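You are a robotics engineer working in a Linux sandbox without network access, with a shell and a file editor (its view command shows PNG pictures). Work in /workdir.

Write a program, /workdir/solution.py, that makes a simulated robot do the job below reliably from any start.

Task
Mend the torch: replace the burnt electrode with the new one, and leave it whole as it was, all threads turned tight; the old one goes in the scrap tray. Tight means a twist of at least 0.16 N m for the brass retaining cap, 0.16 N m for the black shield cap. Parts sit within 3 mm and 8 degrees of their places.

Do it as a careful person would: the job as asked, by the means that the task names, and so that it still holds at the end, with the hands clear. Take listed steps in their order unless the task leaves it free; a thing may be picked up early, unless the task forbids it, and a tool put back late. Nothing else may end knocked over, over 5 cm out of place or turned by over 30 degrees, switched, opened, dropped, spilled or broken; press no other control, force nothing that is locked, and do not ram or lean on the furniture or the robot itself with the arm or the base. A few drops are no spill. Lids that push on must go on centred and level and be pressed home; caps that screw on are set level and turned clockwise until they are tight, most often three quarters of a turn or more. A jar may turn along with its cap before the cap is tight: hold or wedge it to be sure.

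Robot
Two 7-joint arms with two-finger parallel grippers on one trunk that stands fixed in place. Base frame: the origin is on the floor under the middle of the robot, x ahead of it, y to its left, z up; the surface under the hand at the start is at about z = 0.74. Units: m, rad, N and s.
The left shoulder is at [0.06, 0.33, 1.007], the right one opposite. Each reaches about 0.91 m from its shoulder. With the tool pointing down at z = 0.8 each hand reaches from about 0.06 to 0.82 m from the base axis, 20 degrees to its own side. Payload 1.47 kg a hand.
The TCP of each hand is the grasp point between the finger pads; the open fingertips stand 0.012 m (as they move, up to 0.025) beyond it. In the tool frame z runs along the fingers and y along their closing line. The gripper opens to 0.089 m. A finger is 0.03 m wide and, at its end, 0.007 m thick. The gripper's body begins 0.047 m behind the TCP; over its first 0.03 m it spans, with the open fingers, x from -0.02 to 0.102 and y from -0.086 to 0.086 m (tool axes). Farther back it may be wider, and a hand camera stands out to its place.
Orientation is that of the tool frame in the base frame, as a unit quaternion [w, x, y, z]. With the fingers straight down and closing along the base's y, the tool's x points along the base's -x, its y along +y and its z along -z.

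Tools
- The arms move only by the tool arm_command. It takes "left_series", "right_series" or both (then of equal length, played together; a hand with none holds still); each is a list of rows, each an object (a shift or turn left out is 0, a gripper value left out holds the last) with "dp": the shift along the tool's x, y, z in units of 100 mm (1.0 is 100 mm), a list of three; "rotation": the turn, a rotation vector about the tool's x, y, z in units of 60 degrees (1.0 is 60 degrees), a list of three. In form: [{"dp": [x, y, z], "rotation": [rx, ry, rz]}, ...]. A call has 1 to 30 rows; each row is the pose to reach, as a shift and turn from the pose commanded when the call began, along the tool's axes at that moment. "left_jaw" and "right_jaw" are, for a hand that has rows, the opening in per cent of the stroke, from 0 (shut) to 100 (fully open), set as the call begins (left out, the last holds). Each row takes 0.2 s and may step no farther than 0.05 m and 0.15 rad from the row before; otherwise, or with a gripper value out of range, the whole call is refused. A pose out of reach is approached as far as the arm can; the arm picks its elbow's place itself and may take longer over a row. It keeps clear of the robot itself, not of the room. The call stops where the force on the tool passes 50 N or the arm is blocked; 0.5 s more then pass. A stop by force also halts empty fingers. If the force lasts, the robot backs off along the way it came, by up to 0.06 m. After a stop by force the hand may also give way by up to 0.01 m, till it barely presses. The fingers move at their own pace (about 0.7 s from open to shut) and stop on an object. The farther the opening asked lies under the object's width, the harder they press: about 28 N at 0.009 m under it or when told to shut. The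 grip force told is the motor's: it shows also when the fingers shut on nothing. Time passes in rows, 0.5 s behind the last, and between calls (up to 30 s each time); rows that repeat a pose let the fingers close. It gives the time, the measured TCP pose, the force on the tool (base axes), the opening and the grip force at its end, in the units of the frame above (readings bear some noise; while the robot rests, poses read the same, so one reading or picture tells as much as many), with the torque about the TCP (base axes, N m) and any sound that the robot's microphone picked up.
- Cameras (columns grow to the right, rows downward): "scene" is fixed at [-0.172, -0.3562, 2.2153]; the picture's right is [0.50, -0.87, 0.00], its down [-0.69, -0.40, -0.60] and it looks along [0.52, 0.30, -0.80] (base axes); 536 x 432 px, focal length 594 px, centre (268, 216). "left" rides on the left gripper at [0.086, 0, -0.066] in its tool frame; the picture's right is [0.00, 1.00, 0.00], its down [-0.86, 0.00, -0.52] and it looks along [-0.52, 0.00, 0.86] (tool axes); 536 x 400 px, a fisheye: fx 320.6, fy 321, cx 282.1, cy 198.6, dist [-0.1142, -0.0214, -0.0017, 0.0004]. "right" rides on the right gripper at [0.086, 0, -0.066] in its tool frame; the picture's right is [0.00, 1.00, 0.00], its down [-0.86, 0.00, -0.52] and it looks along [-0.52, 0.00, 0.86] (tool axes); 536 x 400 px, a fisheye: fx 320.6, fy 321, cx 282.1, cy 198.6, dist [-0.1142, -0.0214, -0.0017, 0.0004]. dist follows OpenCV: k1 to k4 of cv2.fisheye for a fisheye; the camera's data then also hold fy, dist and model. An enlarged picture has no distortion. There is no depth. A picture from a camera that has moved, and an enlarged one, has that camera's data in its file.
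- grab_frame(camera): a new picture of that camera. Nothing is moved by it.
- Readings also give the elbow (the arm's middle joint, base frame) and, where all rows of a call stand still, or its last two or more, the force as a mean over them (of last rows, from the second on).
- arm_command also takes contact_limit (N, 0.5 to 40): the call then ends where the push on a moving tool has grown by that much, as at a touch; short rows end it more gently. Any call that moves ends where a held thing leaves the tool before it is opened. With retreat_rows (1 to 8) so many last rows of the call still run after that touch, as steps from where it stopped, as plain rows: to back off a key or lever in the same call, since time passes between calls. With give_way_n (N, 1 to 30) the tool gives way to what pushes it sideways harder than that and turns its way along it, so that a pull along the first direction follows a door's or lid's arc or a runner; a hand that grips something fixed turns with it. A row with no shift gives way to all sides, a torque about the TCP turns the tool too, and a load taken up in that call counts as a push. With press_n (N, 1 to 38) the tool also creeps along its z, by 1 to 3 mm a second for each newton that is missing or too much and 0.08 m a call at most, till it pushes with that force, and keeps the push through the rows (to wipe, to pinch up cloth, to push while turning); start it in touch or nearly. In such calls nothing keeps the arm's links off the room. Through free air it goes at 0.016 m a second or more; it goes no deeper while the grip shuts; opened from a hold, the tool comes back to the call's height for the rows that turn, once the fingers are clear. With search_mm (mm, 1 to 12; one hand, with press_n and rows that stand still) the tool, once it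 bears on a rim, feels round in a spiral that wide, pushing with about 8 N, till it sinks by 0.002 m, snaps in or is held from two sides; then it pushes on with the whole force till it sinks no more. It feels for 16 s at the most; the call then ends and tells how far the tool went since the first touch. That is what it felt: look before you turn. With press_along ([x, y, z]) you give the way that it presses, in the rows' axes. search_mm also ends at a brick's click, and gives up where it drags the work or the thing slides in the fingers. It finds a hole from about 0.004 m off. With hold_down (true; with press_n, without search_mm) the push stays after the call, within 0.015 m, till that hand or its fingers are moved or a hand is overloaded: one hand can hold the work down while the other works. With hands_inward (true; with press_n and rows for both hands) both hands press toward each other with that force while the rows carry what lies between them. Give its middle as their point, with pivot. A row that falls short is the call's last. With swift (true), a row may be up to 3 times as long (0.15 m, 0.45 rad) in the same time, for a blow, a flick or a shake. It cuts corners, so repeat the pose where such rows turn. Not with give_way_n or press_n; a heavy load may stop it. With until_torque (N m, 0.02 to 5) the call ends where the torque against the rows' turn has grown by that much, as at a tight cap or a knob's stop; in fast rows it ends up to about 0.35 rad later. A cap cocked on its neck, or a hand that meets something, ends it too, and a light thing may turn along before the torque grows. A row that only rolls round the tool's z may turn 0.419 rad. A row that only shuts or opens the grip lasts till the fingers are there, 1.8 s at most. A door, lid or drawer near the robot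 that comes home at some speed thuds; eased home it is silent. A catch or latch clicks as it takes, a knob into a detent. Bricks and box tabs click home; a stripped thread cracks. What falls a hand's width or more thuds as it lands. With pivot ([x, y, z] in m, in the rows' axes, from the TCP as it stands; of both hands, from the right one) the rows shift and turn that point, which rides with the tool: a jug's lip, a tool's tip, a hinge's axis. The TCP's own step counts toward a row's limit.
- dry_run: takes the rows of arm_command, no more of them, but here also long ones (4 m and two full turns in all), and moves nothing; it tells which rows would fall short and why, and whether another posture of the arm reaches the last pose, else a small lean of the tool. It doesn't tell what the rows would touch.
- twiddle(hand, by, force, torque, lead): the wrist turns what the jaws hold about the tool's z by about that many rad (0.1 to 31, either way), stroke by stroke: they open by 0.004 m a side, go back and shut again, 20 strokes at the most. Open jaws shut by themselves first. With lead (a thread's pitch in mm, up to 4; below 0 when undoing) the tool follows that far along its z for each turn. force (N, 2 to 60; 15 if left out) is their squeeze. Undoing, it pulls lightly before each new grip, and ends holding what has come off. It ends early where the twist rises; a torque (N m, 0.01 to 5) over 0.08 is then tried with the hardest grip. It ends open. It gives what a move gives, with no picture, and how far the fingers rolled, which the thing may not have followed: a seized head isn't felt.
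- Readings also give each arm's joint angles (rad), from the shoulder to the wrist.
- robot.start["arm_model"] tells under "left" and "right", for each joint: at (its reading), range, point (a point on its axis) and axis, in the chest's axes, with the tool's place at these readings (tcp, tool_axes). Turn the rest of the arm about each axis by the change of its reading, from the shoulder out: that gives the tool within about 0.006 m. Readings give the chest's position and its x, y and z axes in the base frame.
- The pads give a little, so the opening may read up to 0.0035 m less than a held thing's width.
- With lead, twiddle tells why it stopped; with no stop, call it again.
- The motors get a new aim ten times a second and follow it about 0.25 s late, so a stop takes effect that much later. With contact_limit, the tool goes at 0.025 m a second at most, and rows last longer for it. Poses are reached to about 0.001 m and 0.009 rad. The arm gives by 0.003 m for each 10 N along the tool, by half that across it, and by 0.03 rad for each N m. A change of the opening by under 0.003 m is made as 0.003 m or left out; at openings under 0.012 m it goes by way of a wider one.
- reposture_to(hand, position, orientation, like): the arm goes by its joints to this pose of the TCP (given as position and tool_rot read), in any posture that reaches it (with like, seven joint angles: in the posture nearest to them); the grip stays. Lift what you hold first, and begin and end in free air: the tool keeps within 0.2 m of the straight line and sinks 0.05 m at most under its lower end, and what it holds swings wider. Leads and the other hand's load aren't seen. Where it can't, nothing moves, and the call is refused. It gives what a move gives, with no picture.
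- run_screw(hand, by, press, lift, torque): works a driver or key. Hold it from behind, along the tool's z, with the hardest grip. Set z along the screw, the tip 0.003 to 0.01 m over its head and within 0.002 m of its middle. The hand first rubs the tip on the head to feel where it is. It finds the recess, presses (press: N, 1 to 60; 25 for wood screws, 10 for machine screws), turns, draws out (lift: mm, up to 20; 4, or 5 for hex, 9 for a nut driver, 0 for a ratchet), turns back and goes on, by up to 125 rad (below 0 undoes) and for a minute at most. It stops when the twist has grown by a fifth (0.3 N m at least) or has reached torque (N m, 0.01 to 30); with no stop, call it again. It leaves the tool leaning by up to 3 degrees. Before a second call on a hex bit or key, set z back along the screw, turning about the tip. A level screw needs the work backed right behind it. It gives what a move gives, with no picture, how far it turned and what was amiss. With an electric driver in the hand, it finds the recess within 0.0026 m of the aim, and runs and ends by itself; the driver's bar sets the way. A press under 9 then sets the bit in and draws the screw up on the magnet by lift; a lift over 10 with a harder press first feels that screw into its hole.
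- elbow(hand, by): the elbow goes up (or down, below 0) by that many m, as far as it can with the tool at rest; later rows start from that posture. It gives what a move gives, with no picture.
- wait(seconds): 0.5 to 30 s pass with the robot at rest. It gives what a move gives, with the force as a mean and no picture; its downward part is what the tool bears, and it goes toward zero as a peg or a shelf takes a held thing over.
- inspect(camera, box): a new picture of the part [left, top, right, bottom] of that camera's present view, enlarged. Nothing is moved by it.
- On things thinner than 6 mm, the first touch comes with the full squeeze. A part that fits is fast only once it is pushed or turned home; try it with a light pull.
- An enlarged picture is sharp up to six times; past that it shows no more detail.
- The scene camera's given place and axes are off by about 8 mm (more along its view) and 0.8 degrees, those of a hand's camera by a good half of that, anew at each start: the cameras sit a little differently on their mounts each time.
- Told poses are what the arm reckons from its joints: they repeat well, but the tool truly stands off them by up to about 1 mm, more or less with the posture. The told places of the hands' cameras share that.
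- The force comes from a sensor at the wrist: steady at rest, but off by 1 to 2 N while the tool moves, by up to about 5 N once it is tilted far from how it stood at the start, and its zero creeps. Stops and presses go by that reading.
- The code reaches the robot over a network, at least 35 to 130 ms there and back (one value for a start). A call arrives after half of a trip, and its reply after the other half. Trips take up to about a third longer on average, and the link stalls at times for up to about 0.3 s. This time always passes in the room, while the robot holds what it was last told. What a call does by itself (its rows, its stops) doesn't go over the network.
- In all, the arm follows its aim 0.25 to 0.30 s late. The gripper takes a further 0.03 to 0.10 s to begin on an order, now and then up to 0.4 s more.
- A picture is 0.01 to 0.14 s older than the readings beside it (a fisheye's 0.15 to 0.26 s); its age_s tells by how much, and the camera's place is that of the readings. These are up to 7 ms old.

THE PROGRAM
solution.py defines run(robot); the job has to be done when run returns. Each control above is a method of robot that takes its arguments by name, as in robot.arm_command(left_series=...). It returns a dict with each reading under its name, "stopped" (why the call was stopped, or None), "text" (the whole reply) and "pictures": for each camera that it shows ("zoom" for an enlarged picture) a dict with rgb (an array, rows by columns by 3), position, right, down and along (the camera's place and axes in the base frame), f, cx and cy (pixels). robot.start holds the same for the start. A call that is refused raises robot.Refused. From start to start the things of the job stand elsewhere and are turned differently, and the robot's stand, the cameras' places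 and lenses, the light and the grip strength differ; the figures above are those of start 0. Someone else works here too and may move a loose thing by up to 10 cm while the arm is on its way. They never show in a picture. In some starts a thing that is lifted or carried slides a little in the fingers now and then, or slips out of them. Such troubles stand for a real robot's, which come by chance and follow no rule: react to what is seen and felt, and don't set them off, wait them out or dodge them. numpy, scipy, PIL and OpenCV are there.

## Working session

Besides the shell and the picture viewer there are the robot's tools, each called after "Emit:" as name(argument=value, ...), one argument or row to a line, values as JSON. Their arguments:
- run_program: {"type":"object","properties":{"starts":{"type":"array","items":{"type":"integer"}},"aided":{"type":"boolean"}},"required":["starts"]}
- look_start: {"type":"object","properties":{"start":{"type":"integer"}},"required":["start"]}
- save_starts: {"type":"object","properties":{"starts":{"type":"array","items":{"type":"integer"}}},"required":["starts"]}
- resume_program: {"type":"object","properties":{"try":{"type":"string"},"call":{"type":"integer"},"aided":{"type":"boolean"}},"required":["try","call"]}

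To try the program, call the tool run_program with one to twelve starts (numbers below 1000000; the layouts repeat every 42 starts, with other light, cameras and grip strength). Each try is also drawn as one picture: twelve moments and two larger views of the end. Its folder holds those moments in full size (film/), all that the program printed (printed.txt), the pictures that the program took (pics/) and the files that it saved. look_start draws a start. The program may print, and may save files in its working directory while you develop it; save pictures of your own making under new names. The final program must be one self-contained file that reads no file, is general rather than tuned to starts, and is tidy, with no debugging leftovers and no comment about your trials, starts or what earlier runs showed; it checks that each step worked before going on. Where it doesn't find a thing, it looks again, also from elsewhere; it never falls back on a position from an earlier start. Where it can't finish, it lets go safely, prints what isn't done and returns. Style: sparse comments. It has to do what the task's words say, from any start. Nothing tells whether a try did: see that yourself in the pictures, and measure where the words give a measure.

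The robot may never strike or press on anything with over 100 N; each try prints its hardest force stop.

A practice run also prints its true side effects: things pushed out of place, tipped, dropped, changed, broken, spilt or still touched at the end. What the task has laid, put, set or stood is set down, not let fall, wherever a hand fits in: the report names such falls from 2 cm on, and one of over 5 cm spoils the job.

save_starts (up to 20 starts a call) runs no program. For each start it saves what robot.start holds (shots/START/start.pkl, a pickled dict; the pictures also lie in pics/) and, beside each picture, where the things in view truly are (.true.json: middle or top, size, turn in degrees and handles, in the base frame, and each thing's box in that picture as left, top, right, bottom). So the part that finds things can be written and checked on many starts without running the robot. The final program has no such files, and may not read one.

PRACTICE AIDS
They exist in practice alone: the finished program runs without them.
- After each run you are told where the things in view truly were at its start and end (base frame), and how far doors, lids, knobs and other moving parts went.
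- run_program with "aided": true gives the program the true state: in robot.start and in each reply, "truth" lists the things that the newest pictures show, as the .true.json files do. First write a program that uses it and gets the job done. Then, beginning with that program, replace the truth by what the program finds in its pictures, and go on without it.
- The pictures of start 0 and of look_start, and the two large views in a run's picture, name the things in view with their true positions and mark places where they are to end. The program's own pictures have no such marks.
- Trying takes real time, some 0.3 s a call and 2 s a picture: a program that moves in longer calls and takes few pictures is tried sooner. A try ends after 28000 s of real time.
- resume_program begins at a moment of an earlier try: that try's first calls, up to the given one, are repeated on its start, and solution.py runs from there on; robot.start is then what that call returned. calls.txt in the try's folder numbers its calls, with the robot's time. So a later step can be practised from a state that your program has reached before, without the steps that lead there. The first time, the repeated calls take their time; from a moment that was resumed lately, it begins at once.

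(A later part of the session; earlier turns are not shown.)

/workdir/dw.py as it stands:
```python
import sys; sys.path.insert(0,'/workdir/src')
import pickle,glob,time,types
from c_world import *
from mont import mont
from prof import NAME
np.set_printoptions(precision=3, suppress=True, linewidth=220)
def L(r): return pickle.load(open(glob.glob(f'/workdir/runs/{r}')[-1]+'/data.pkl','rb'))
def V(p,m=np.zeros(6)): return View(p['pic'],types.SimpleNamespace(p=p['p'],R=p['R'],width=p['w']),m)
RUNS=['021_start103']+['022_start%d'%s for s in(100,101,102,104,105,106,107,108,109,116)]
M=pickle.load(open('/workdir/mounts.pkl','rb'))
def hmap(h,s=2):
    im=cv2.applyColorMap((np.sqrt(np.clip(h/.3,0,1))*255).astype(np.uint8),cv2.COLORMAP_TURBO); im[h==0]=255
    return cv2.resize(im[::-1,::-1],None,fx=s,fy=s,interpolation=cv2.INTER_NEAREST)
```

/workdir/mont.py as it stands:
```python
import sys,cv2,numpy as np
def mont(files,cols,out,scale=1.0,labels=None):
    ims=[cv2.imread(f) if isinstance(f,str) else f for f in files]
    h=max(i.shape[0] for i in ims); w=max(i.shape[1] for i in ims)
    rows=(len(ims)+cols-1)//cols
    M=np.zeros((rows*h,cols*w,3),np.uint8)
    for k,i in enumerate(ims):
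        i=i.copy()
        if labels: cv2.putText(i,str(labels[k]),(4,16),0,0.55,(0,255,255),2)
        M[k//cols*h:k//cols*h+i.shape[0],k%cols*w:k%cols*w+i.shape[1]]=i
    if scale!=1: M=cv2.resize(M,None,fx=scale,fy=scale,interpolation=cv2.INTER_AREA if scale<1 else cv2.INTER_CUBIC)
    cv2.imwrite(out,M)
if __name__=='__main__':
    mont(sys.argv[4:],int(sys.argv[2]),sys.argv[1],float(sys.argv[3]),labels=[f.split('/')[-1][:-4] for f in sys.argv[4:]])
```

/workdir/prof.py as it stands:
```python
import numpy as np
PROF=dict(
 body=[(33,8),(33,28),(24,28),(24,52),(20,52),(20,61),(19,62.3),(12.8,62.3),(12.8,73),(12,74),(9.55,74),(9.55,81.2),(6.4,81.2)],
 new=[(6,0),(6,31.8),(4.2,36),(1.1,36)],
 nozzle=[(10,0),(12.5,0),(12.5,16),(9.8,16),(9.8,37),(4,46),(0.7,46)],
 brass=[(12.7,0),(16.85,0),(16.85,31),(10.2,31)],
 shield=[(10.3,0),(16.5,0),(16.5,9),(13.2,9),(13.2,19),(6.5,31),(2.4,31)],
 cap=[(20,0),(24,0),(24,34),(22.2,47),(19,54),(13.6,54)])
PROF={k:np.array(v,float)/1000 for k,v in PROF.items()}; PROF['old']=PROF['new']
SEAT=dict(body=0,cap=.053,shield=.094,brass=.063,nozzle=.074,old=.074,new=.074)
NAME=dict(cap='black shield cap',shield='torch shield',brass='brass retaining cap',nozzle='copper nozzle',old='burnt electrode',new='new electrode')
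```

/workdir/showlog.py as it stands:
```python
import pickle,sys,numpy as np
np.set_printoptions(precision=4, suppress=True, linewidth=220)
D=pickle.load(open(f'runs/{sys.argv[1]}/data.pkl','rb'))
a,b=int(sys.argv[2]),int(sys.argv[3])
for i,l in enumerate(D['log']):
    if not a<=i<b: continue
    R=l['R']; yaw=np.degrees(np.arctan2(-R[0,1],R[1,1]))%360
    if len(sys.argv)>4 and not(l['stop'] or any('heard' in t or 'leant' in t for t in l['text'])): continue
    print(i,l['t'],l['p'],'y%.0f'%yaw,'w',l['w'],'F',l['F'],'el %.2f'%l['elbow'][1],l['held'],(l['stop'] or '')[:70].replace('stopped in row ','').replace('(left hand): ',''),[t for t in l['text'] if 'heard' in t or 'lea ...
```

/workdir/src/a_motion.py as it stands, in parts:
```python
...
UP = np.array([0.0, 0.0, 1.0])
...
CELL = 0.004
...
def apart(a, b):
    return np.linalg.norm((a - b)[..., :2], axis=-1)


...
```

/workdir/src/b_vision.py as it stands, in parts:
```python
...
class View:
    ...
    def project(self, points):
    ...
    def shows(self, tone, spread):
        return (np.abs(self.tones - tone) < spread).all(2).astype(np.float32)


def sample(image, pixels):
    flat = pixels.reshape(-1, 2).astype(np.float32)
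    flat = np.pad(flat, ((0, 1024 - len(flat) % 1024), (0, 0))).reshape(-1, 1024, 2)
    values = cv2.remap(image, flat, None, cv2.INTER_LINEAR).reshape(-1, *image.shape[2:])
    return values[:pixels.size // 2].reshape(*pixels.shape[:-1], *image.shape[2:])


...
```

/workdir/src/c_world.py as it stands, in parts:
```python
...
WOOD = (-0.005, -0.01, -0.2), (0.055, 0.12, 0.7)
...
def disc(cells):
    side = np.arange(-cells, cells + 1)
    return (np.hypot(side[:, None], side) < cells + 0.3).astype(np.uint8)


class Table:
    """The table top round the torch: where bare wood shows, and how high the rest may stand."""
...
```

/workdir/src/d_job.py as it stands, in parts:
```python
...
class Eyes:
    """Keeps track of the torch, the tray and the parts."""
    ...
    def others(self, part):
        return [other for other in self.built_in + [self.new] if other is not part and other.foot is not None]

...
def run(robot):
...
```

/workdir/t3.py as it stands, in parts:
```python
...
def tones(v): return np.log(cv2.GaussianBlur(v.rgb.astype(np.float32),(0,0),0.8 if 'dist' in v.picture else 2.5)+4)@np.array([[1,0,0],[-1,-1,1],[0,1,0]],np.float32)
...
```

Emit:
run_program(
  starts=[42,43,44,45,47,54,55,56],
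  aided=true,
)

```text
start 42: the program ran to its end; ended at 377 s after 214 calls; force stops 0; side effects: plasma shield on the floor; plasma spent was dropped, not set down; plasma shield was dropped, not set down; plasma inner was dropped, not set down; plasma outer was dropped, not set down; plasma nozzle was dropped, not set down; picture: runs/027_start42/film.png
truly, at the start (base frame, m): new electrode middle [0.69, -0.012, 0.758], turned -116.0 degrees; torch shield middle [0.65, 0.16, 0.85], turned -90.0 degrees; black shield cap middle [0.65, 0.16, 0.82], turned -90.0 degrees; plasma scrap top [0.608, 0.027, 0.744], turned -74.0 degrees; blue wire guide middle [0.605, -0.174, 0.755], turned -90.0 degrees; drive roll middle [0.61, -0.088, 0.747], turned -90.0 degrees
truly, at the end (base frame, m): new electrode middle [0.547, 0.027, 0.746], turned 31.0 degrees; copper nozzle middle [0.507, 0.177, 0.752], turned -41.0 degrees; torch shield middle [-0.132, 0.257, 0.014], turned 18.0 degrees; brass retaining cap middle [0.609, 0.331, 0.755], turned -2.0 degrees; black shield cap middle [0.573, 0.246, 0.767], turned 22.0 degrees; burnt electrode middle [0.564, 0.09, 0.746], turned -23.0 degrees; plasma scrap top [0.608, 0.027, 0.744], turned -74.0 degrees; drive roll middle [0.61, -0.088, 0.747], turned -90.0 degrees; blue wire guide middle [0.605, -0.174, 0.755], turned -90.0 degrees; scrap tray middle [0.608, 0.027, 0.752], turned -74.0 degrees; white wire guide middle [0.665, -0.17, 0.755], turned -90.0 degrees; drive roll middle [0.69, -0.088, 0.747], turned -90.0 degrees; brass wire guide middle [0.725, -0.173, 0.755], turned -90.0 degrees; black roll knob middle [0.785, -0.09, 0.749], turned -90.0 degrees; black roll knob middle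 [0.785, -0.16, 0.749], turned -90.0 degrees
[c15 p12] find new electrode [ 0.6921 -0.0098  0.74  ]
[c16 p14] found new electrode [ 0.6897 -0.0124  0.74  ] [0. 0. 1.]
[c54 p15] SOUND ['heard: thud'] [0.5249 0.2796 0.9199]
black shield cap from [-0.1252  0.1194] at [-0.0731  0.0818  0.027 ] tilt 0
[c68 p22] SOUND ['heard: thud, thud'] [0.5665 0.2176 0.9199]
torch shield from [-0.0836  0.0574] at [-0.7821  0.0968 -0.726 ] tilt 108
[c110 p25] SOUND ['heard: thud'] [0.5539 0.2851 0.9201]
brass retaining cap from [-0.0962  0.1249] at [-0.0411  0.1708  0.015 ] tilt 180
copper nozzle from [-0.1588  0.0909] at [-0.1431  0.0168  0.012 ] tilt 97
burnt electrode from [-0.1458 -0.1396] at [-0.0861 -0.0702  0.006 ] tilt 90
[c149 p47] SOUND ['heard: thud'] [0.4786 0.0744 0.9202]
new electrode from [-0.1715 -0.0858] at [-0.1031 -0.1332  0.006 ] tilt 90
The torch is mended.
t 376.7 calls 154 pics 54 reposes 8

start 43: the program ran to its end; ended at 396 s after 222 calls; force stops 0; side effects: plasma spent was dropped, not set down; plasma inner was dropped, not set down; plasma nozzle was dropped, not set down; plasma shield was dropped, not set down; picture: runs/027_start43/film.png
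truly, at the start (base frame, m): new electrode middle [0.676, 0.21, 0.758], turned 14.0 degrees; torch shield middle [0.6, 0.21, 0.85], turned -90.0 degrees; black shield cap middle [0.6, 0.21, 0.82], turned -90.0 degrees; plasma scrap top [0.608, 0.068, 0.744], turned -88.0 degrees; blue wire guide middle [0.555, -0.124, 0.755], turned -90.0 degrees; drive roll middle [0.56, -0.038, 0.747], turned -90.0 degrees
truly, at the end (base frame, m): new electrode middle [0.493, 0.14, 0.746], turned -56.0 degrees; copper nozzle middle [0.454, 0.222, 0.763], turned -90.0 degrees; torch shield middle [0.498, 0.409, 0.754], turned 62.0 degrees; brass retaining cap middle [0.481, 0.325, 0.757], turned 46.0 degrees; black shield cap middle [0.316, -0.051, 0.764], turned 72.0 degrees; burnt electrode middle [0.507, 0.321, 0.746], turned 147.0 degrees; plasma scrap top [0.608, 0.068, 0.744], turned -88.0 degrees; drive roll middle [0.56, -0.038, 0.747], turned -90.0 degrees; blue wire guide middle [0.555, -0.124, 0.755], turned -90.0 degrees; scrap tray middle [0.608, 0.068, 0.752], turned -88.0 degrees; white wire guide middle [0.615, -0.12, 0.755], turned -90.0 degrees; drive roll middle [0.64, -0.038, 0.747], turned -90.0 degrees; brass wire guide middle [0.675, -0.123, 0.755], turned -90.0 degrees; black roll knob middle [0.735, -0.04, 0.749], turned -90.0 degrees; black roll knob middle [0.735, -0.11, 0.749], turned -90.0 degrees; pressure arm middle [0.568, -0.532, 0.752], turned -90.0 degrees
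[c14 p12] find new electrode [0.676  0.2097 0.74  ]
[c15 p14] found new electrode [0.6759 0.2087 0.74  ] [0. 0. 1.]
black shield cap from [-0.0884  0.0433] at [-0.284  -0.2607  0.024 ] tilt 90
torch shield from [-0.0433  0.0609] at [-0.102   0.1993  0.014 ] tilt 108
[c110 p29] SOUND ['heard: thud, thud'] [0.5227 0.2914 0.9197]
brass retaining cap from [-0.0773  0.0817] at [-0.118   0.1153  0.017 ] tilt 90
[c124 p36] SOUND ['heard: thud'] [0.3922 0.2252 0.9201]
copper nozzle from [-0.2078  0.0155] at [-0.146   0.0123  0.023 ] tilt 0
[c137 p43] SOUND ['heard: thud'] [0.54   0.3447 0.9196]
burnt electrode from [-0.06   0.135] at [-0.093   0.1113  0.006 ] tilt 90
[c153 p52] SOUND ['heard: thud, thud'] [0.515  0.1872 0.9194]
new electrode from [-0.085  -0.0225] at [-0.107  -0.0697  0.006 ] tilt 90
The torch is mended.
t 396.0 calls 157 pics 59 reposes 9

start 44: the program ran to its end; ended at 389 s after 213 calls; force stops 0; side effects: plasma spent was dropped, not set down; plasma nozzle was dropped, not set down; plasma outer was dropped, not set down; plasma shield was dropped, not set down; plasma inner was dropped, not set down; picture: runs/027_start44/film.png
truly, at the start (base frame, m): new electrode middle [0.649, 0.246, 0.758], turned 54.0 degrees; torch shield middle [0.6, 0.16, 0.85], turned -90.0 degrees; black shield cap middle [0.6, 0.16, 0.82], turned -90.0 degrees; plasma scrap top [0.751, 0.156, 0.744], turned 149.0 degrees; drive roll middle [0.56, -0.088, 0.747], turned -90.0 degrees; blue wire guide middle [0.555, -0.174, 0.755], turned -90.0 degrees
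truly, at the end (base frame, m): new electrode middle [0.68, 0.275, 0.746], turned -80.0 degrees; copper nozzle middle [0.359, 0.076, 0.752], turned -106.0 degrees; torch shield middle [0.526, 0.158, 0.755], turned -90.0 degrees; brass retaining cap middle [0.308, 0.21, 0.757], turned -143.0 degrees; black shield cap middle [0.567, 0.32, 0.764], turned -145.0 degrees; burnt electrode middle [0.507, 0.225, 0.746], turned -66.0 degrees; plasma scrap top [0.751, 0.156, 0.744], turned 149.0 degrees; drive roll middle [0.56, -0.088, 0.747], turned -90.0 degrees; scrap tray middle [0.751, 0.156, 0.752], turned 149.0 degrees; drive roll middle [0.64, -0.088, 0.747], turned -90.0 degrees; blue wire guide middle [0.555, -0.174, 0.755], turned -90.0 degrees; white wire guide middle [0.615, -0.17, 0.755], turned -90.0 degrees; black roll knob middle [0.735, -0.09, 0.749], turned -90.0 degrees; brass wire guide middle [0.675, -0.173, 0.755], turned -90.0 degrees; pressure arm middle [0.568, -0.582, 0.752], turned -90.0 degrees; black roll knob middle [0.735, -0.16, 0.749], turned -90.0 degrees
[c15 p12] find new electrode [0.6498 0.2454 0.74  ]
[c17 p14] found new electrode [0.6486 0.2451 0.74  ] [0. 0. 1.]
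[c56 p15] SOUND ['heard: thud'] [0.5429 0.2575 0.9202]
black shield cap from [-0.0569  0.0981] at [-0.0788  0.1286  0.024 ] tilt 90
[c69 p22] SOUND ['heard: thud'] [0.4625 0.1584 0.9199]
torch shield from [-0.1373 -0.001 ] at [-0.0738 -0.0004  0.015 ] tilt 0
[c110 p28] SOUND ['heard: thud, thud'] [0.4875 0.1885 0.9197]
brass retaining cap from [-0.1123  0.0291] at [-0.2918  0.0506  0.017 ] tilt 90
[c123 p34] SOUND ['heard: thud'] [0.4562 0.2173 0.92  ]
copper nozzle from [-0.1436  0.0579] at [-0.2408 -0.0834  0.012 ] tilt 97
[c137 p41] SOUND ['heard: thud'] [0.4234 0.246  0.9205]
burnt electrode from [-0.1764  0.0866] at [-0.0928  0.0656  0.006 ] tilt 90
new electrode from [-0.1091  0.1387] at [0.0802 0.1156 0.006 ] tilt 90
The torch is mended.
t 388.5 calls 155 pics 52 reposes 12

start 45: the program ran to its end; ended at 208 s after 127 calls; force stops 0; side effects: plasma outer on the floor; picture: runs/027_start45/film.png
truly, at the start (base frame, m): new electrode middle [0.791, 0.168, 0.758], turned -123.0 degrees; torch shield middle [0.65, 0.21, 0.85], turned -90.0 degrees; black shield cap middle [0.65, 0.21, 0.82], turned -90.0 degrees; plasma scrap top [0.596, 0.06, 0.744], turned -84.0 degrees; blue wire guide middle [0.605, -0.124, 0.755], turned -90.0 degrees; drive roll middle [0.61, -0.038, 0.747], turned -90.0 degrees; scrap tray middle [0.596, 0.06, 0.752], turned -84.0 degrees; white wire guide middle [0.665, -0.12, 0.755], turned -90.0 degrees
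truly, at the end (base frame, m): new electrode middle [0.791, 0.168, 0.758], turned -123.0 degrees; copper nozzle middle [0.65, 0.21, 0.837], turned -90.0 degrees; torch shield middle [0.65, 0.21, 0.85], turned -90.0 degrees; brass retaining cap middle [0.65, 0.21, 0.819], turned -90.0 degrees; plasma scrap top [0.596, 0.06, 0.744], turned -84.0 degrees; scrap tray middle [0.596, 0.06, 0.752], turned -84.0 degrees; drive roll middle [0.69, -0.038, 0.747], turned -90.0 degrees; drive roll middle [0.61, -0.038, 0.747], turned -90.0 degrees; leaflet middle [0.992, 0.146, 0.873], turned -86.0 degrees; black roll knob middle [0.785, -0.04, 0.749], turned -90.0 degrees; white wire guide middle [0.665, -0.12, 0.755], turned -90.0 degrees; brass wire guide middle [0.725, -0.123, 0.755], turned -90.0 degrees; blue wire guide middle [0.605, -0.124, 0.755], turned -90.0 degrees; black roll knob middle [0.785, -0.11, 0.749], turned -90.0 degrees; pressure arm middle [0.618, -0.532, 0.752], turned -90.0 degrees
[c14 p12] find new electrode [0.792  0.1679 0.74  ]
[c15 p14] found new electrode [0.7907 0.168  0.74  ] [0. 0. 1.]
[c53 p15] SOUND ['heard: thud, thud'] [0.5315 0.3178 0.92  ]
black shield cap from [-0.1185  0.1079] at [-0.425   0.2131 -0.713 ] tilt 0
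[c61 p22] find shield [0.65   0.2099 0.74  ]
[c64 p24] find brass retaining cap [0.65   0.2099 0.74  ]
[c66 p26] find nozzle [0.65   0.2099 0.74  ]
Stopped: the nozzle was not found. Not done: take off the black shield cap, take off the shield, take off the brass retaining cap, take off the nozzle, scrap the burnt electrode, fit the new electrode, fit the nozzle, fit the brass retaining cap, fit the shield, fit the black shield cap.
t 208.4 calls 77 pics 49 reposes 2

start 47: the program ran to its end; ended at 260 s after 143 calls; force stops 0; side effects: plasma inner was dropped, not set down; plasma outer was dropped, not set down; plasma shield was dropped, not set down; picture: runs/027_start47/film.png
truly, at the start (base frame, m): new electrode middle [0.528, 0.106, 0.758], turned -151.0 degrees; torch shield middle [0.6, 0.16, 0.85], turned -90.0 degrees; black shield cap middle [0.6, 0.16, 0.82], turned -90.0 degrees; plasma scrap top [0.589, 0.006, 0.744], turned -88.0 degrees; drive roll middle [0.56, -0.088, 0.747], turned -90.0 degrees; blue wire guide middle [0.555, -0.174, 0.755], turned -90.0 degrees; white wire guide middle [0.615, -0.17, 0.755], turned -90.0 degrees; scrap tray middle [0.589, 0.006, 0.752], turned -88.0 degrees; drive roll middle [0.64, -0.088, 0.747], turned -90.0 degrees; brass wire guide middle [0.675, -0.173, 0.755], turned -90.0 degrees; black roll knob middle [0.735, -0.09, 0.749], turned -90.0 degrees; black roll knob middle [0.735, -0.16, 0.749], turned -90.0 degrees
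truly, at the end (base frame, m): new electrode middle [0.528, 0.106, 0.758], turned -151.0 degrees; copper nozzle middle [0.6, 0.16, 0.837], turned -90.0 degrees; torch shield middle [0.509, 0.14, 0.754], turned 167.0 degrees; brass retaining cap middle [0.521, 0.22, 0.755], turned 42.0 degrees; black shield cap middle [0.473, 0.22, 0.767], turned 39.0 degrees; plasma scrap top [0.589, 0.006, 0.744], turned -88.0 degrees; scrap tray middle [0.589, 0.006, 0.752], turned -88.0 degrees; pressure arm middle [0.568, -0.582, 0.752], turned -90.0 degrees; drive roll middle [0.56, -0.088, 0.747], turned -90.0 degrees; pressure arm middle [0.663, -0.582, 0.752], turned -90.0 degrees; drive roll middle [0.64, -0.088, 0.747], turned -90.0 degrees
[c14 p12] find new electrode [0.5256 0.1058 0.74  ]
[c15 p14] found new electrode [0.527  0.1062 0.74  ] [0. 0. 1.]
[c53 p15] SOUND ['heard: thud'] [0.4328 0.2525 0.9196]
black shield cap from [-0.1668  0.0927] at [-0.1266  0.0592  0.027 ] tilt 0
[c68 p22] SOUND ['heard: thud'] [0.419  0.2106 0.9207]
torch shield from [-0.1806  0.0508] at [-0.0906 -0.0198  0.014 ] tilt 108
[c110 p29] SOUND ['the left forearm leant on something, up to 20 N', 'heard: thud'] [0.471  0.2549 0.9186]
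Stopped: the arm is blocked. Not done: take off the black shield cap, take off the shield, take off the brass retaining cap, take off the nozzle, scrap the burnt electrode, fit the new electrode, fit the nozzle, fit the brass retaining cap, fit the shield, fit the black shield cap.
[c111 p29] SOUND ['the left forearm leant on something, up to 13 N'] [0.4712 0.2552 0.9194]
t 260.1 calls 111 pics 30 reposes 5

start 54: the program ran to its end; ended at 377 s after 217 calls; force stops 0; side effects: plasma spent was dropped, not set down; plasma outer was dropped, not set down; plasma inner was dropped, not set down; plasma shield was dropped, not set down; picture: runs/027_start54/film.png
truly, at the start (base frame, m): new electrode middle [0.77, 0.198, 0.758], turned -90.0 degrees; torch shield middle [0.65, 0.16, 0.85], turned -90.0 degrees; black shield cap middle [0.65, 0.16, 0.82], turned -90.0 degrees; plasma scrap top [0.601, 0.023, 0.744], turned -96.0 degrees; drive roll middle [0.61, -0.088, 0.747], turned -90.0 degrees; blue wire guide middle [0.605, -0.174, 0.755], turned -90.0 degrees; scrap tray middle [0.601, 0.023, 0.752], turned -96.0 degrees; white wire guide middle [0.665, -0.17, 0.755], turned -90.0 degrees; drive roll middle [0.69, -0.088, 0.747], turned -90.0 degrees
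truly, at the end (base frame, m): new electrode middle [0.541, 0.135, 0.746], turned 78.0 degrees; copper nozzle middle [0.575, 0.148, 0.763], turned -46.0 degrees; torch shield middle [0.515, 0.173, 0.755], turned -87.0 degrees; brass retaining cap middle [0.543, 0.084, 0.755], turned -38.0 degrees; black shield cap middle [0.554, 0.183, 0.767], turned 49.0 degrees; burnt electrode middle [0.701, 0.367, 0.746], turned -20.0 degrees; plasma scrap top [0.601, 0.023, 0.744], turned -96.0 degrees; scrap tray middle [0.601, 0.023, 0.752], turned -96.0 degrees; drive roll middle [0.61, -0.088, 0.747], turned -90.0 degrees; blue wire guide middle [0.605, -0.174, 0.755], turned -90.0 degrees; drive roll middle [0.69, -0.088, 0.747], turned -90.0 degrees; white wire guide middle [0.665, -0.17, 0.755], turned -90.0 degrees; brass wire guide middle [0.725, -0.173, 0.755], turned -90.0 degrees; black roll knob middle [0.785, -0.09, 0.749], turned -90.0 degrees; black roll knob middle [0.785, -0.16, 0.749], turned -90.0 degrees; pressure arm middle [0.618, -0.582, 0.752], turned -90.0 degrees
[c15 p12] find new electrode [0.7696 0.1951 0.74  ]
[c16 p14] found new electrode [0.77   0.1961 0.74  ] [0. 0. 1.]
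black shield cap from [-0.1447  0.021 ] at [-0.0906  0.0149  0.027 ] tilt 0
[c67 p22] SOUND ['heard: thud'] [0.4485 0.1776 0.9204]
torch shield from [-0.2011  0.0185] at [-0.1316  0.0129  0.015 ] tilt 0
brass retaining cap from [-0.1245 -0.0042] at [-0.1066 -0.0751  0.015 ] tilt 180
copper nozzle from [-0.1501  0.0126] at [-0.0746 -0.0111  0.023 ] tilt 0
[c134 p42] SOUND ['heard: thud'] [0.586  0.2689 0.9199]
burnt electrode from [-0.0636  0.1098] at [0.0514 0.2079 0.006 ] tilt 90
[c149 p51] SOUND ['heard: thud'] [0.4676 0.1335 0.9198]
new electrode from [-0.182  -0.0256] at [-0.1086 -0.0241  0.006 ] tilt 90
The torch is mended.
t 376.9 calls 153 pics 58 reposes 8

start 55: the program ran to its end; ended at 311 s after 172 calls; force stops 0; side effects: plasma shield was dropped, not set down; plasma nozzle was dropped, not set down; plasma outer was dropped, not set down; plasma inner was dropped, not set down; picture: runs/027_start55/film.png
truly, at the start (base frame, m): new electrode middle [0.647, 0.121, 0.758], turned -178.0 degrees; torch shield middle [0.55, 0.16, 0.85], turned -90.0 degrees; black shield cap middle [0.55, 0.16, 0.82], turned -90.0 degrees; plasma scrap top [0.553, 0.018, 0.744], turned -66.0 degrees; drive roll middle [0.51, -0.088, 0.747], turned -90.0 degrees; blue wire guide middle [0.505, -0.174, 0.755], turned -90.0 degrees; white wire guide middle [0.565, -0.17, 0.755], turned -90.0 degrees; scrap tray middle [0.553, 0.018, 0.752], turned -66.0 degrees; drive roll middle [0.59, -0.088, 0.747], turned -90.0 degrees; brass wire guide middle [0.625, -0.172, 0.755], turned -90.0 degrees; black roll knob middle [0.685, -0.09, 0.749], turned -90.0 degrees; black roll knob middle [0.685, -0.16, 0.749], turned -90.0 degrees
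truly, at the end (base frame, m): new electrode middle [0.647, 0.121, 0.758], turned -178.0 degrees; copper nozzle middle [0.446, 0.173, 0.763], turned -92.0 degrees; torch shield middle [0.406, 0.263, 0.755], turned -82.0 degrees; brass retaining cap middle [0.432, 0.444, 0.755], turned 31.0 degrees; black shield cap middle [0.293, 0.036, 0.764], turned 118.0 degrees; burnt electrode middle [0.55, 0.16, 0.832], turned -90.0 degrees; plasma scrap top [0.553, 0.018, 0.744], turned -66.0 degrees; pressure arm middle [0.518, -0.582, 0.752], turned -90.0 degrees; pressure arm middle [0.613, -0.582, 0.752], turned -90.0 degrees; scrap tray middle [0.553, 0.018, 0.752], turned -66.0 degrees; drive roll middle [0.51, -0.088, 0.747], turned -90.0 degrees
[c13 p12] find new electrode [0.648  0.1222 0.74  ]
[c15 p14] found new electrode [0.6468 0.1213 0.74  ] [0. 0. 1.]
[c54 p15] SOUND ['heard: thud'] [0.3982 0.057  0.9201]
black shield cap from [-0.1518 -0.1032] at [-0.257  -0.1242  0.024 ] tilt 90
[c69 p22] SOUND ['heard: thud, thud'] [0.4672 0.2235 0.9195]
torch shield from [-0.0828  0.0633] at [-0.144   0.1028  0.015 ] tilt 0
brass retaining cap from [-0.0602  0.0616] at [-0.118   0.2838  0.015 ] tilt 180
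[c129 p37] SOUND ['the left forearm leant on something, up to 36 N'] [0.2372 0.181  0.981 ]
Stopped: the arm is blocked. Not done: take off the black shield cap, take off the shield, take off the brass retaining cap, take off the nozzle, scrap the burnt electrode, fit the new electrode, fit the nozzle, fit the brass retaining cap, fit the shield, fit the black shield cap.
t 310.5 calls 130 pics 38 reposes 8

start 56: the program ran to its end; ended at 387 s after 213 calls; force stops 0; side effects: plasma spent was dropped, not set down; plasma inner was dropped, not set down; plasma shield was dropped, not set down; plasma outer was dropped, not set down; plasma nozzle was dropped, not set down; picture: runs/027_start56/film.png
truly, at the start (base frame, m): new electrode middle [0.555, 0.361, 0.758], turned -99.0 degrees; torch shield middle [0.6, 0.26, 0.85], turned -90.0 degrees; black shield cap middle [0.6, 0.26, 0.82], turned -90.0 degrees; plasma scrap top [0.55, 0.111, 0.744], turned 128.0 degrees; blue wire guide middle [0.555, -0.074, 0.755], turned -90.0 degrees; drive roll middle [0.56, 0.012, 0.747], turned -90.0 degrees; scrap tray middle [0.55, 0.111, 0.752], turned 128.0 degrees; white wire guide middle [0.615, -0.07, 0.755], turned -90.0 degrees; drive roll middle [0.64, 0.012, 0.747], turned -90.0 degrees; brass wire guide middle [0.675, -0.073, 0.755], turned -90.0 degrees
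truly, at the end (base frame, m): new electrode middle [0.824, 0.583, 0.746], turned -137.0 degrees; copper nozzle middle [0.428, 0.312, 0.752], turned -122.0 degrees; torch shield middle [0.523, 0.369, 0.755], turned -66.0 degrees; brass retaining cap middle [0.435, 0.369, 0.757], turned 34.0 degrees; black shield cap middle [0.474, 0.519, 0.764], turned 35.0 degrees; burnt electrode middle [0.506, 0.217, 0.746], turned -47.0 degrees; plasma scrap top [0.55, 0.111, 0.744], turned 128.0 degrees; scrap tray middle [0.55, 0.111, 0.752], turned 128.0 degrees; drive roll middle [0.56, 0.012, 0.747], turned -90.0 degrees; drive roll middle [0.64, 0.012, 0.747], turned -90.0 degrees; pressure arm middle [0.568, -0.482, 0.752], turned -90.0 degrees; leaflet middle [0.849, 0.259, 0.873], turned -94.0 degrees; blue wire guide middle [0.555, -0.074, 0.755], turned -90.0 degrees; white wire guide middle [0.615, -0.07, 0.755], turned -90.0 degrees; black roll knob middle [0.735, 0.01, 0.749], turned -90.0 degrees; brass wire guide middle [0.675, -0.073, 0.755], turned -90.0 degrees
[c14 p12] find new electrode [0.5538 0.3618 0.74  ]
[c16 p14] found new electrode [0.5549 0.3605 0.74  ] [0. 0. 1.]
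[c56 p15] SOUND ['heard: thud, thud'] [0.5118 0.4409 0.9205]
black shield cap from [-0.088   0.1811] at [-0.1258  0.2592  0.024 ] tilt 90
[c69 p22] SOUND ['heard: thud'] [0.48   0.3839 0.9197]
torch shield from [-0.1198  0.1241] at [-0.0688  0.0822  0.015 ] tilt 0
[c112 p29] SOUND ['heard: thud'] [0.5234 0.3144 0.9196]
brass retaining cap from [-0.0764  0.0546] at [-0.1648  0.1092  0.017 ] tilt 90
[c125 p36] SOUND ['heard: thud, thud'] [0.4971 0.184  0.9202]
copper nozzle from [-0.1027 -0.0758] at [-0.1718  0.0522  0.012 ] tilt 97
[c138 p43] SOUND ['heard: thud'] [0.5291 0.2178 0.9201]
burnt electrode from [-0.0707 -0.042 ] at [-0.0938 -0.0428  0.006 ] tilt 90
[c144 p50] find new electrode [0.5549 0.3605 0.74  ]
[c147 p60] found new electrode [0.4051 0.3216 0.746 ] [ 0.8454 -0.5327 -0.0389]
The torch is mended.
t 385.6 calls 147 pics 61 reposes 8
```

```bash
cd /workdir && python showlog.py 027_start47 106 111; python showlog.py 027_start55 123 130; python - <<'E'
from dw import *
for r,ids in(('027_start47',(107,108,109,110)),('027_start55',(125,126,127,128,129))):
    D=L(r); print(r,D['table']['wall'])
    for i in ids: l=D['log'][i]; print(i,l['q'],np.array(l['elbow']),l['kw'].keys(),l['text'])
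E
ls runs/027_start55/film; sed -n '150,175p' runs/027_start55/calls.txt | cut -c1-150
```

```text
106 253.9 [0.5996 0.1598 0.8432] y20 w 0.0329 F [-0.2 -0.5 -1. ] el 0.19 brass retaining cap  
107 255.7 [0.5994 0.1607 0.9201] y20 w 0.0329 F [-0.1 -0.4 -1. ] el 0.20 brass retaining cap  
108 257.3 [0.5214 0.2187 0.9196] y20 w 0.0329 F [-0.2 -0.6 -0.7] el 0.28 brass retaining cap  
109 259.1 [0.471  0.2549 0.9186] y20 w 0.0701 F [-0.2 -0.4  0.1] el 0.38 None 6 the arm was blocked (forearm on somethin ['the left forearm leant on something, up to 20 N', 'heard: thud']
110 260.1 [0.4712 0.2552 0.9194] y20 w 0.0853 F [ 0.  -0.4 -0.2] el 0.38 None  ['the left forearm leant on something, up to 13 N']
123 295.8 [0.5495 0.1598 0.9201] y90 w 0.0196 F [ 0.3 -0.3 -0.4] el 0.30 nozzle  
124 297.4 [0.4553 0.1708 0.9189] y90 w 0.0196 F [ 0.3 -0.3 -0.5] el 0.32 nozzle  
125 299.4 [0.3857 0.1788 0.9205] y90 w 0.07 F [ 0.  -0.1  0.2] el 0.33 None  
126 304.1 [0.3859 0.1786 0.9205] y90 w 0.07 F [ 0.1 -0.3  0.4] el 0.31 None  
127 307.9 [0.236  0.1793 0.9799] y180 w 0.0 F [ 0.2 -0.1  0.3] el 0.34 None  
128 309.3 [0.2372 0.181  0.981 ] y180 w 0.0 F [ 0.3 -0.2  0.4] el 0.39 None 1 the arm was blocked (forearm on somethin ['the left forearm leant on something, up to 36 N']
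129 310.5 [0.2373 0.1812 0.9805] y180 w 0.03 F [ 0.1 -0.1  0.3] el 0.39 None  
027_start47 0.49578585152312016
107 [-2.124 -0.506  2.274  1.696  0.421  1.136 -2.758] [0.184 0.205 1.247] dict_keys([]) []
108 [-1.901 -0.131  2.108  2.1    0.136  0.979 -2.653] [0.124 0.283 1.294] dict_keys([]) []
109 [-1.946  0.204  2.162  2.307 -0.213  0.962 -2.442] [0.089 0.375 1.3  ] dict_keys(['left_jaw']) ['the left forearm leant on something, up to 20 N', 'heard: thud', 'stops so far: 1']
110 [-1.946  0.204  2.162  2.306 -0.216  0.965 -2.442] [0.089 0.375 1.3  ] dict_keys(['left_jaw']) ['the left forearm leant on something, up to 13 N', 'stops so far: 1']
027_start55 0.4921548522636914
125 [ 0.208 -0.326  0.22   2.505  0.084  0.953 -1.204] [0.013 0.328 1.301] dict_keys(['left_jaw']) []
126 [ 0.01  -0.346  0.405  2.503  0.162  0.962 -1.269] [0.006 0.31  1.299] dict_keys(['like']) []
127 [ 0.133 -1.71   0.726  2.941  0.62   1.353  0.264] [-0.238  0.335  1.005] dict_keys(['left_jaw']) []
128 [ 0.3   -1.569  0.635  2.957  0.433  1.243  0.438] [-0.229  0.387  1.05 ] dict_keys(['left_jaw']) ['the left forearm leant on something, up to 36 N', 'stops so far: 1']
129 [ 0.3   -1.569  0.637  2.958  0.435  1.241  0.438] [-0.229  0.387  1.05 ] dict_keys(['left_jaw']) ['stops so far: 1']
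00_0s.png
01_17s.png
02_42s.png
03_60s.png
04_77s.png
05_96s.png
06_123s.png
07_152s.png
08_181s.png
09_219s.png
10_277s.png
11_311s.png
150 274.2 s arm_command
151 274.3 s grab_frame
152 274.4 s inspect
153 276.9 s arm_command
154 277.0 s grab_frame
155 277.2 s inspect
156 278.5 s arm_command
157 281.0 s reposture_to
158 286.1 s arm_command
159 287.6 s arm_command
160 287.7 s inspect
161 291.6 s arm_command
162 292.8 s arm_command
163 294.0 s arm_command
164 295.8 s arm_command
165 297.4 s arm_command
166 299.4 s arm_command
167 303.0 s wait
168 304.1 s reposture_to
169 307.9 s arm_command
170 308.0 s grab_frame
171 309.3 s arm_command
172 310.5 s arm_command
```

View /workdir/runs/027_start55/film.png

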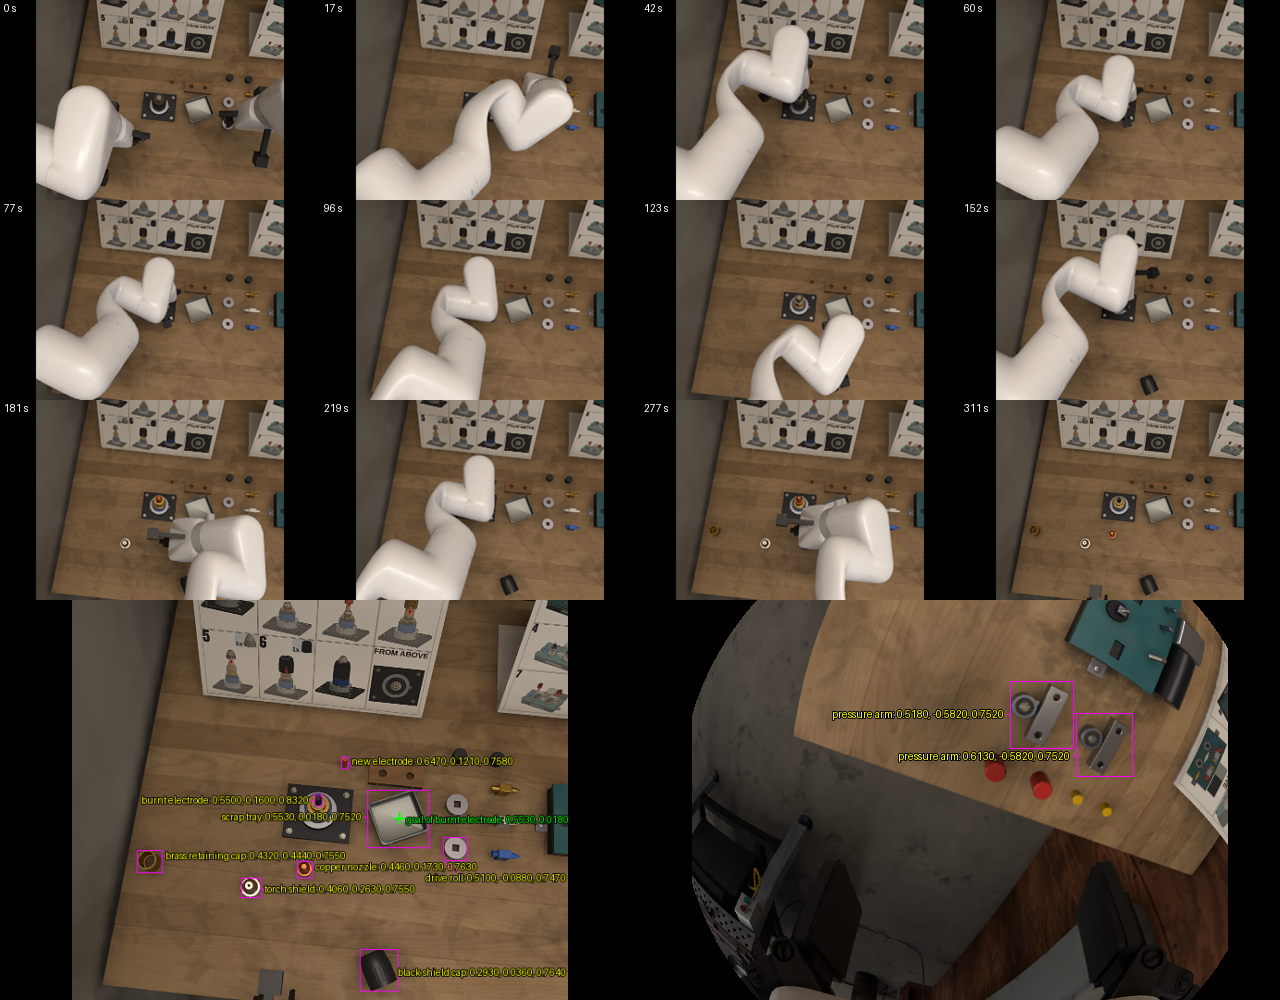

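```bash
cd /workdir && cat > dd.py <<'E'
from dw import *
from d_job import *
import d_job
d_job.SAY=lambda *a:None
def drops(pat='027_*'):
    for f in sorted(glob.glob('/workdir/runs/'+pat)):
        r=f.split('/')[-1]; D=L(r)
        t=Table.__new__(Table); t.__dict__.update(D['table'])
        for d in D.get('drops',[]):
            if not d['truth'] or d['truth']['centre'][2]<.7: continue
            e=Eyes(None,None); e.table=t
            P={p.name:p for p in e.built_in+[e.new]}
            for n,foot,axis in d['others']: P[n].foot,P[n].axis=foot,axis
            part=P[{'torch shield':'shield','copper nozzle':'nozzle'}.get(d['name'],d['name'])]
            def W(i): p=D['pics'][i]; return V(p,p['mount'])
            yield types.SimpleNamespace(run=r,e=e,t=t,part=part,near=d['near'],c=np.array(d['truth']['centre']),tilt=d['truth'].get('tilt',0),D=D,d=d,W=W,
              wide=list(range(d['first'],d['second'])),zooms=[i for i in range(d['third'],d['end']) if 'dist' not in D['pics'][i]['pic']])
E
cat > nov.py <<'E'
from dd import *
def novelty(t,view,parts):
    heights=t.heights(parts); tops=cv2.dilate(heights,disc(2))
    spots=t.cells+UP*.008
    rays=view.eye-spots; rays/=rays[...,2:]
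    hidden=heights>0
    for z in np.arange(0,.13,.005):
        hidden|=sample(tops,((spots+rays*z-t.cells[0,0])/CELL)[...,1::-1])>z+.009
    px=view.project(spots)
    odd=sample((1-view.shows(t.wood+WOOD[0],WOOD[1]))*view.clear*(view.tones[...,2]>2.2),px)*~hidden
    return odd,hidden
if __name__=='__main__':
  ims=[];lab=[]
  for k,s in enumerate(drops()):
    out=[]
    for i in s.wide:
        v=s.W(i); odd,hid=novelty(s.t,v,s.e.others(s.part))
        sc=cv2.GaussianBlur(odd.astype(np.float32),(0,0),2)
        d=apart(s.t.cells,s.c); true=sc[d<.015].max(); n=0; S=sc.copy()
        while S.max()>true and n<30:
            c=s.t.cells.reshape(-1,3)[S.argmax()]
            if apart(c,s.c)<.03: break
            S[apart(s.t.cells,c)<.04]=0; n+=1
        out.append('%.2f #%d hid%d'%(true,n,hid[d<.008].mean()>.5))
        if k in(0,6,9,13,19,27):
            im=np.dstack([odd*255]*3).astype(np.uint8); im[hid]=(80,40,0); im[(d>.025)&(d<.03)]=(0,0,255)
            ims+=[cv2.resize(im[::-1,::-1],None,fx=2,fy=2,interpolation=0)]; lab+=[k]
    print(k,s.run[4:],s.part.name[:12],s.tilt,(s.c-s.t.torch)[:2],out)
  mont(ims,4,'v/a.png',labels=lab)
E
python nov.py
```

```text
0 start42 black shield 0 [-0.073  0.082] ['0.98 #0 hid0', '0.85 #0 hid0']
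1 start42 brass retain 180 [-0.041  0.171] ['0.91 #0 hid0', '0.89 #0 hid0']
2 start42 nozzle 97 [-0.143  0.017] []
3 start42 burnt electr 90 [-0.086 -0.07 ] ['0.39 #0 hid0', '0.38 #1 hid0']
4 start42 new electrod 90 [-0.103 -0.133] ['0.66 #0 hid0', '0.60 #0 hid0']
5 start43 black shield 90 [-0.284 -0.261] ['1.00 #0 hid0', '0.84 #0 hid0']
6 start43 shield 108 [-0.102  0.199] ['0.51 #0 hid0', '0.55 #0 hid0']
7 start43 brass retain 90 [-0.118  0.115] ['0.95 #0 hid0', '0.97 #0 hid0']
8 start43 nozzle 0 [-0.146  0.012] ['0.88 #0 hid0', '0.88 #0 hid0']
9 start43 burnt electr 90 [-0.093  0.111] ['0.08 #2 hid1', '0.24 #0 hid1']
10 start43 new electrod 90 [-0.107 -0.07 ] ['0.61 #0 hid0', '0.61 #0 hid0']
11 start44 black shield 90 [-0.079  0.129] ['1.00 #0 hid0', '1.00 #0 hid0']
12 start44 shield 0 [-0.074 -0.   ] []
13 start44 brass retain 90 [-0.292  0.051] []
14 start44 nozzle 97 [-0.241 -0.083] ['0.91 #0 hid0', '0.89 #0 hid0']
15 start44 burnt electr 90 [-0.093  0.066] ['0.46 #0 hid0', '0.44 #1 hid0']
16 start44 new electrod 90 [0.08  0.116] []
17 start47 black shield 0 [-0.127  0.059] ['0.98 #0 hid0', '0.84 #0 hid0']
18 start47 shield 108 [-0.091 -0.02 ] ['0.82 #0 hid0', '0.71 #0 hid0']
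19 start54 black shield 0 [-0.091  0.015] ['0.98 #0 hid0', '0.89 #0 hid0']
20 start54 shield 0 [-0.132  0.013] []
21 start54 brass retain 180 [-0.107 -0.075] ['0.74 #0 hid0', '0.72 #0 hid0']
22 start54 nozzle 0 [-0.075 -0.011] ['0.35 #0 hid1', '0.38 #1 hid1']
23 start54 burnt electr 90 [0.051 0.208] ['0.44 #0 hid0', '0.42 #0 hid0']
24 start54 new electrod 90 [-0.109 -0.024] ['0.60 #0 hid0', '0.63 #0 hid0']
25 start55 black shield 90 [-0.257 -0.124] ['1.00 #0 hid0', '1.00 #0 hid0']
26 start55 shield 0 [-0.144  0.103] ['0.64 #0 hid0', '0.50 #0 hid0']
27 start55 brass retain 180 [-0.118  0.284] ['0.97 #0 hid0', '0.00 #30 hid0']
28 start56 black shield 90 [-0.126  0.259] ['1.00 #0 hid0', '0.85 #0 hid0']
29 start56 shield 0 [-0.069  0.082] ['0.53 #0 hid0', '0.58 #1 hid0']
30 start56 brass retain 90 [-0.165  0.109] ['0.95 #0 hid0', '0.97 #0 hid0']
31 start56 nozzle 97 [-0.172  0.052] ['0.91 #0 hid0', '0.86 #0 hid0']
32 start56 burnt electr 90 [-0.094 -0.043] ['0.39 #1 hid0', '0.42 #0 hid0']
```

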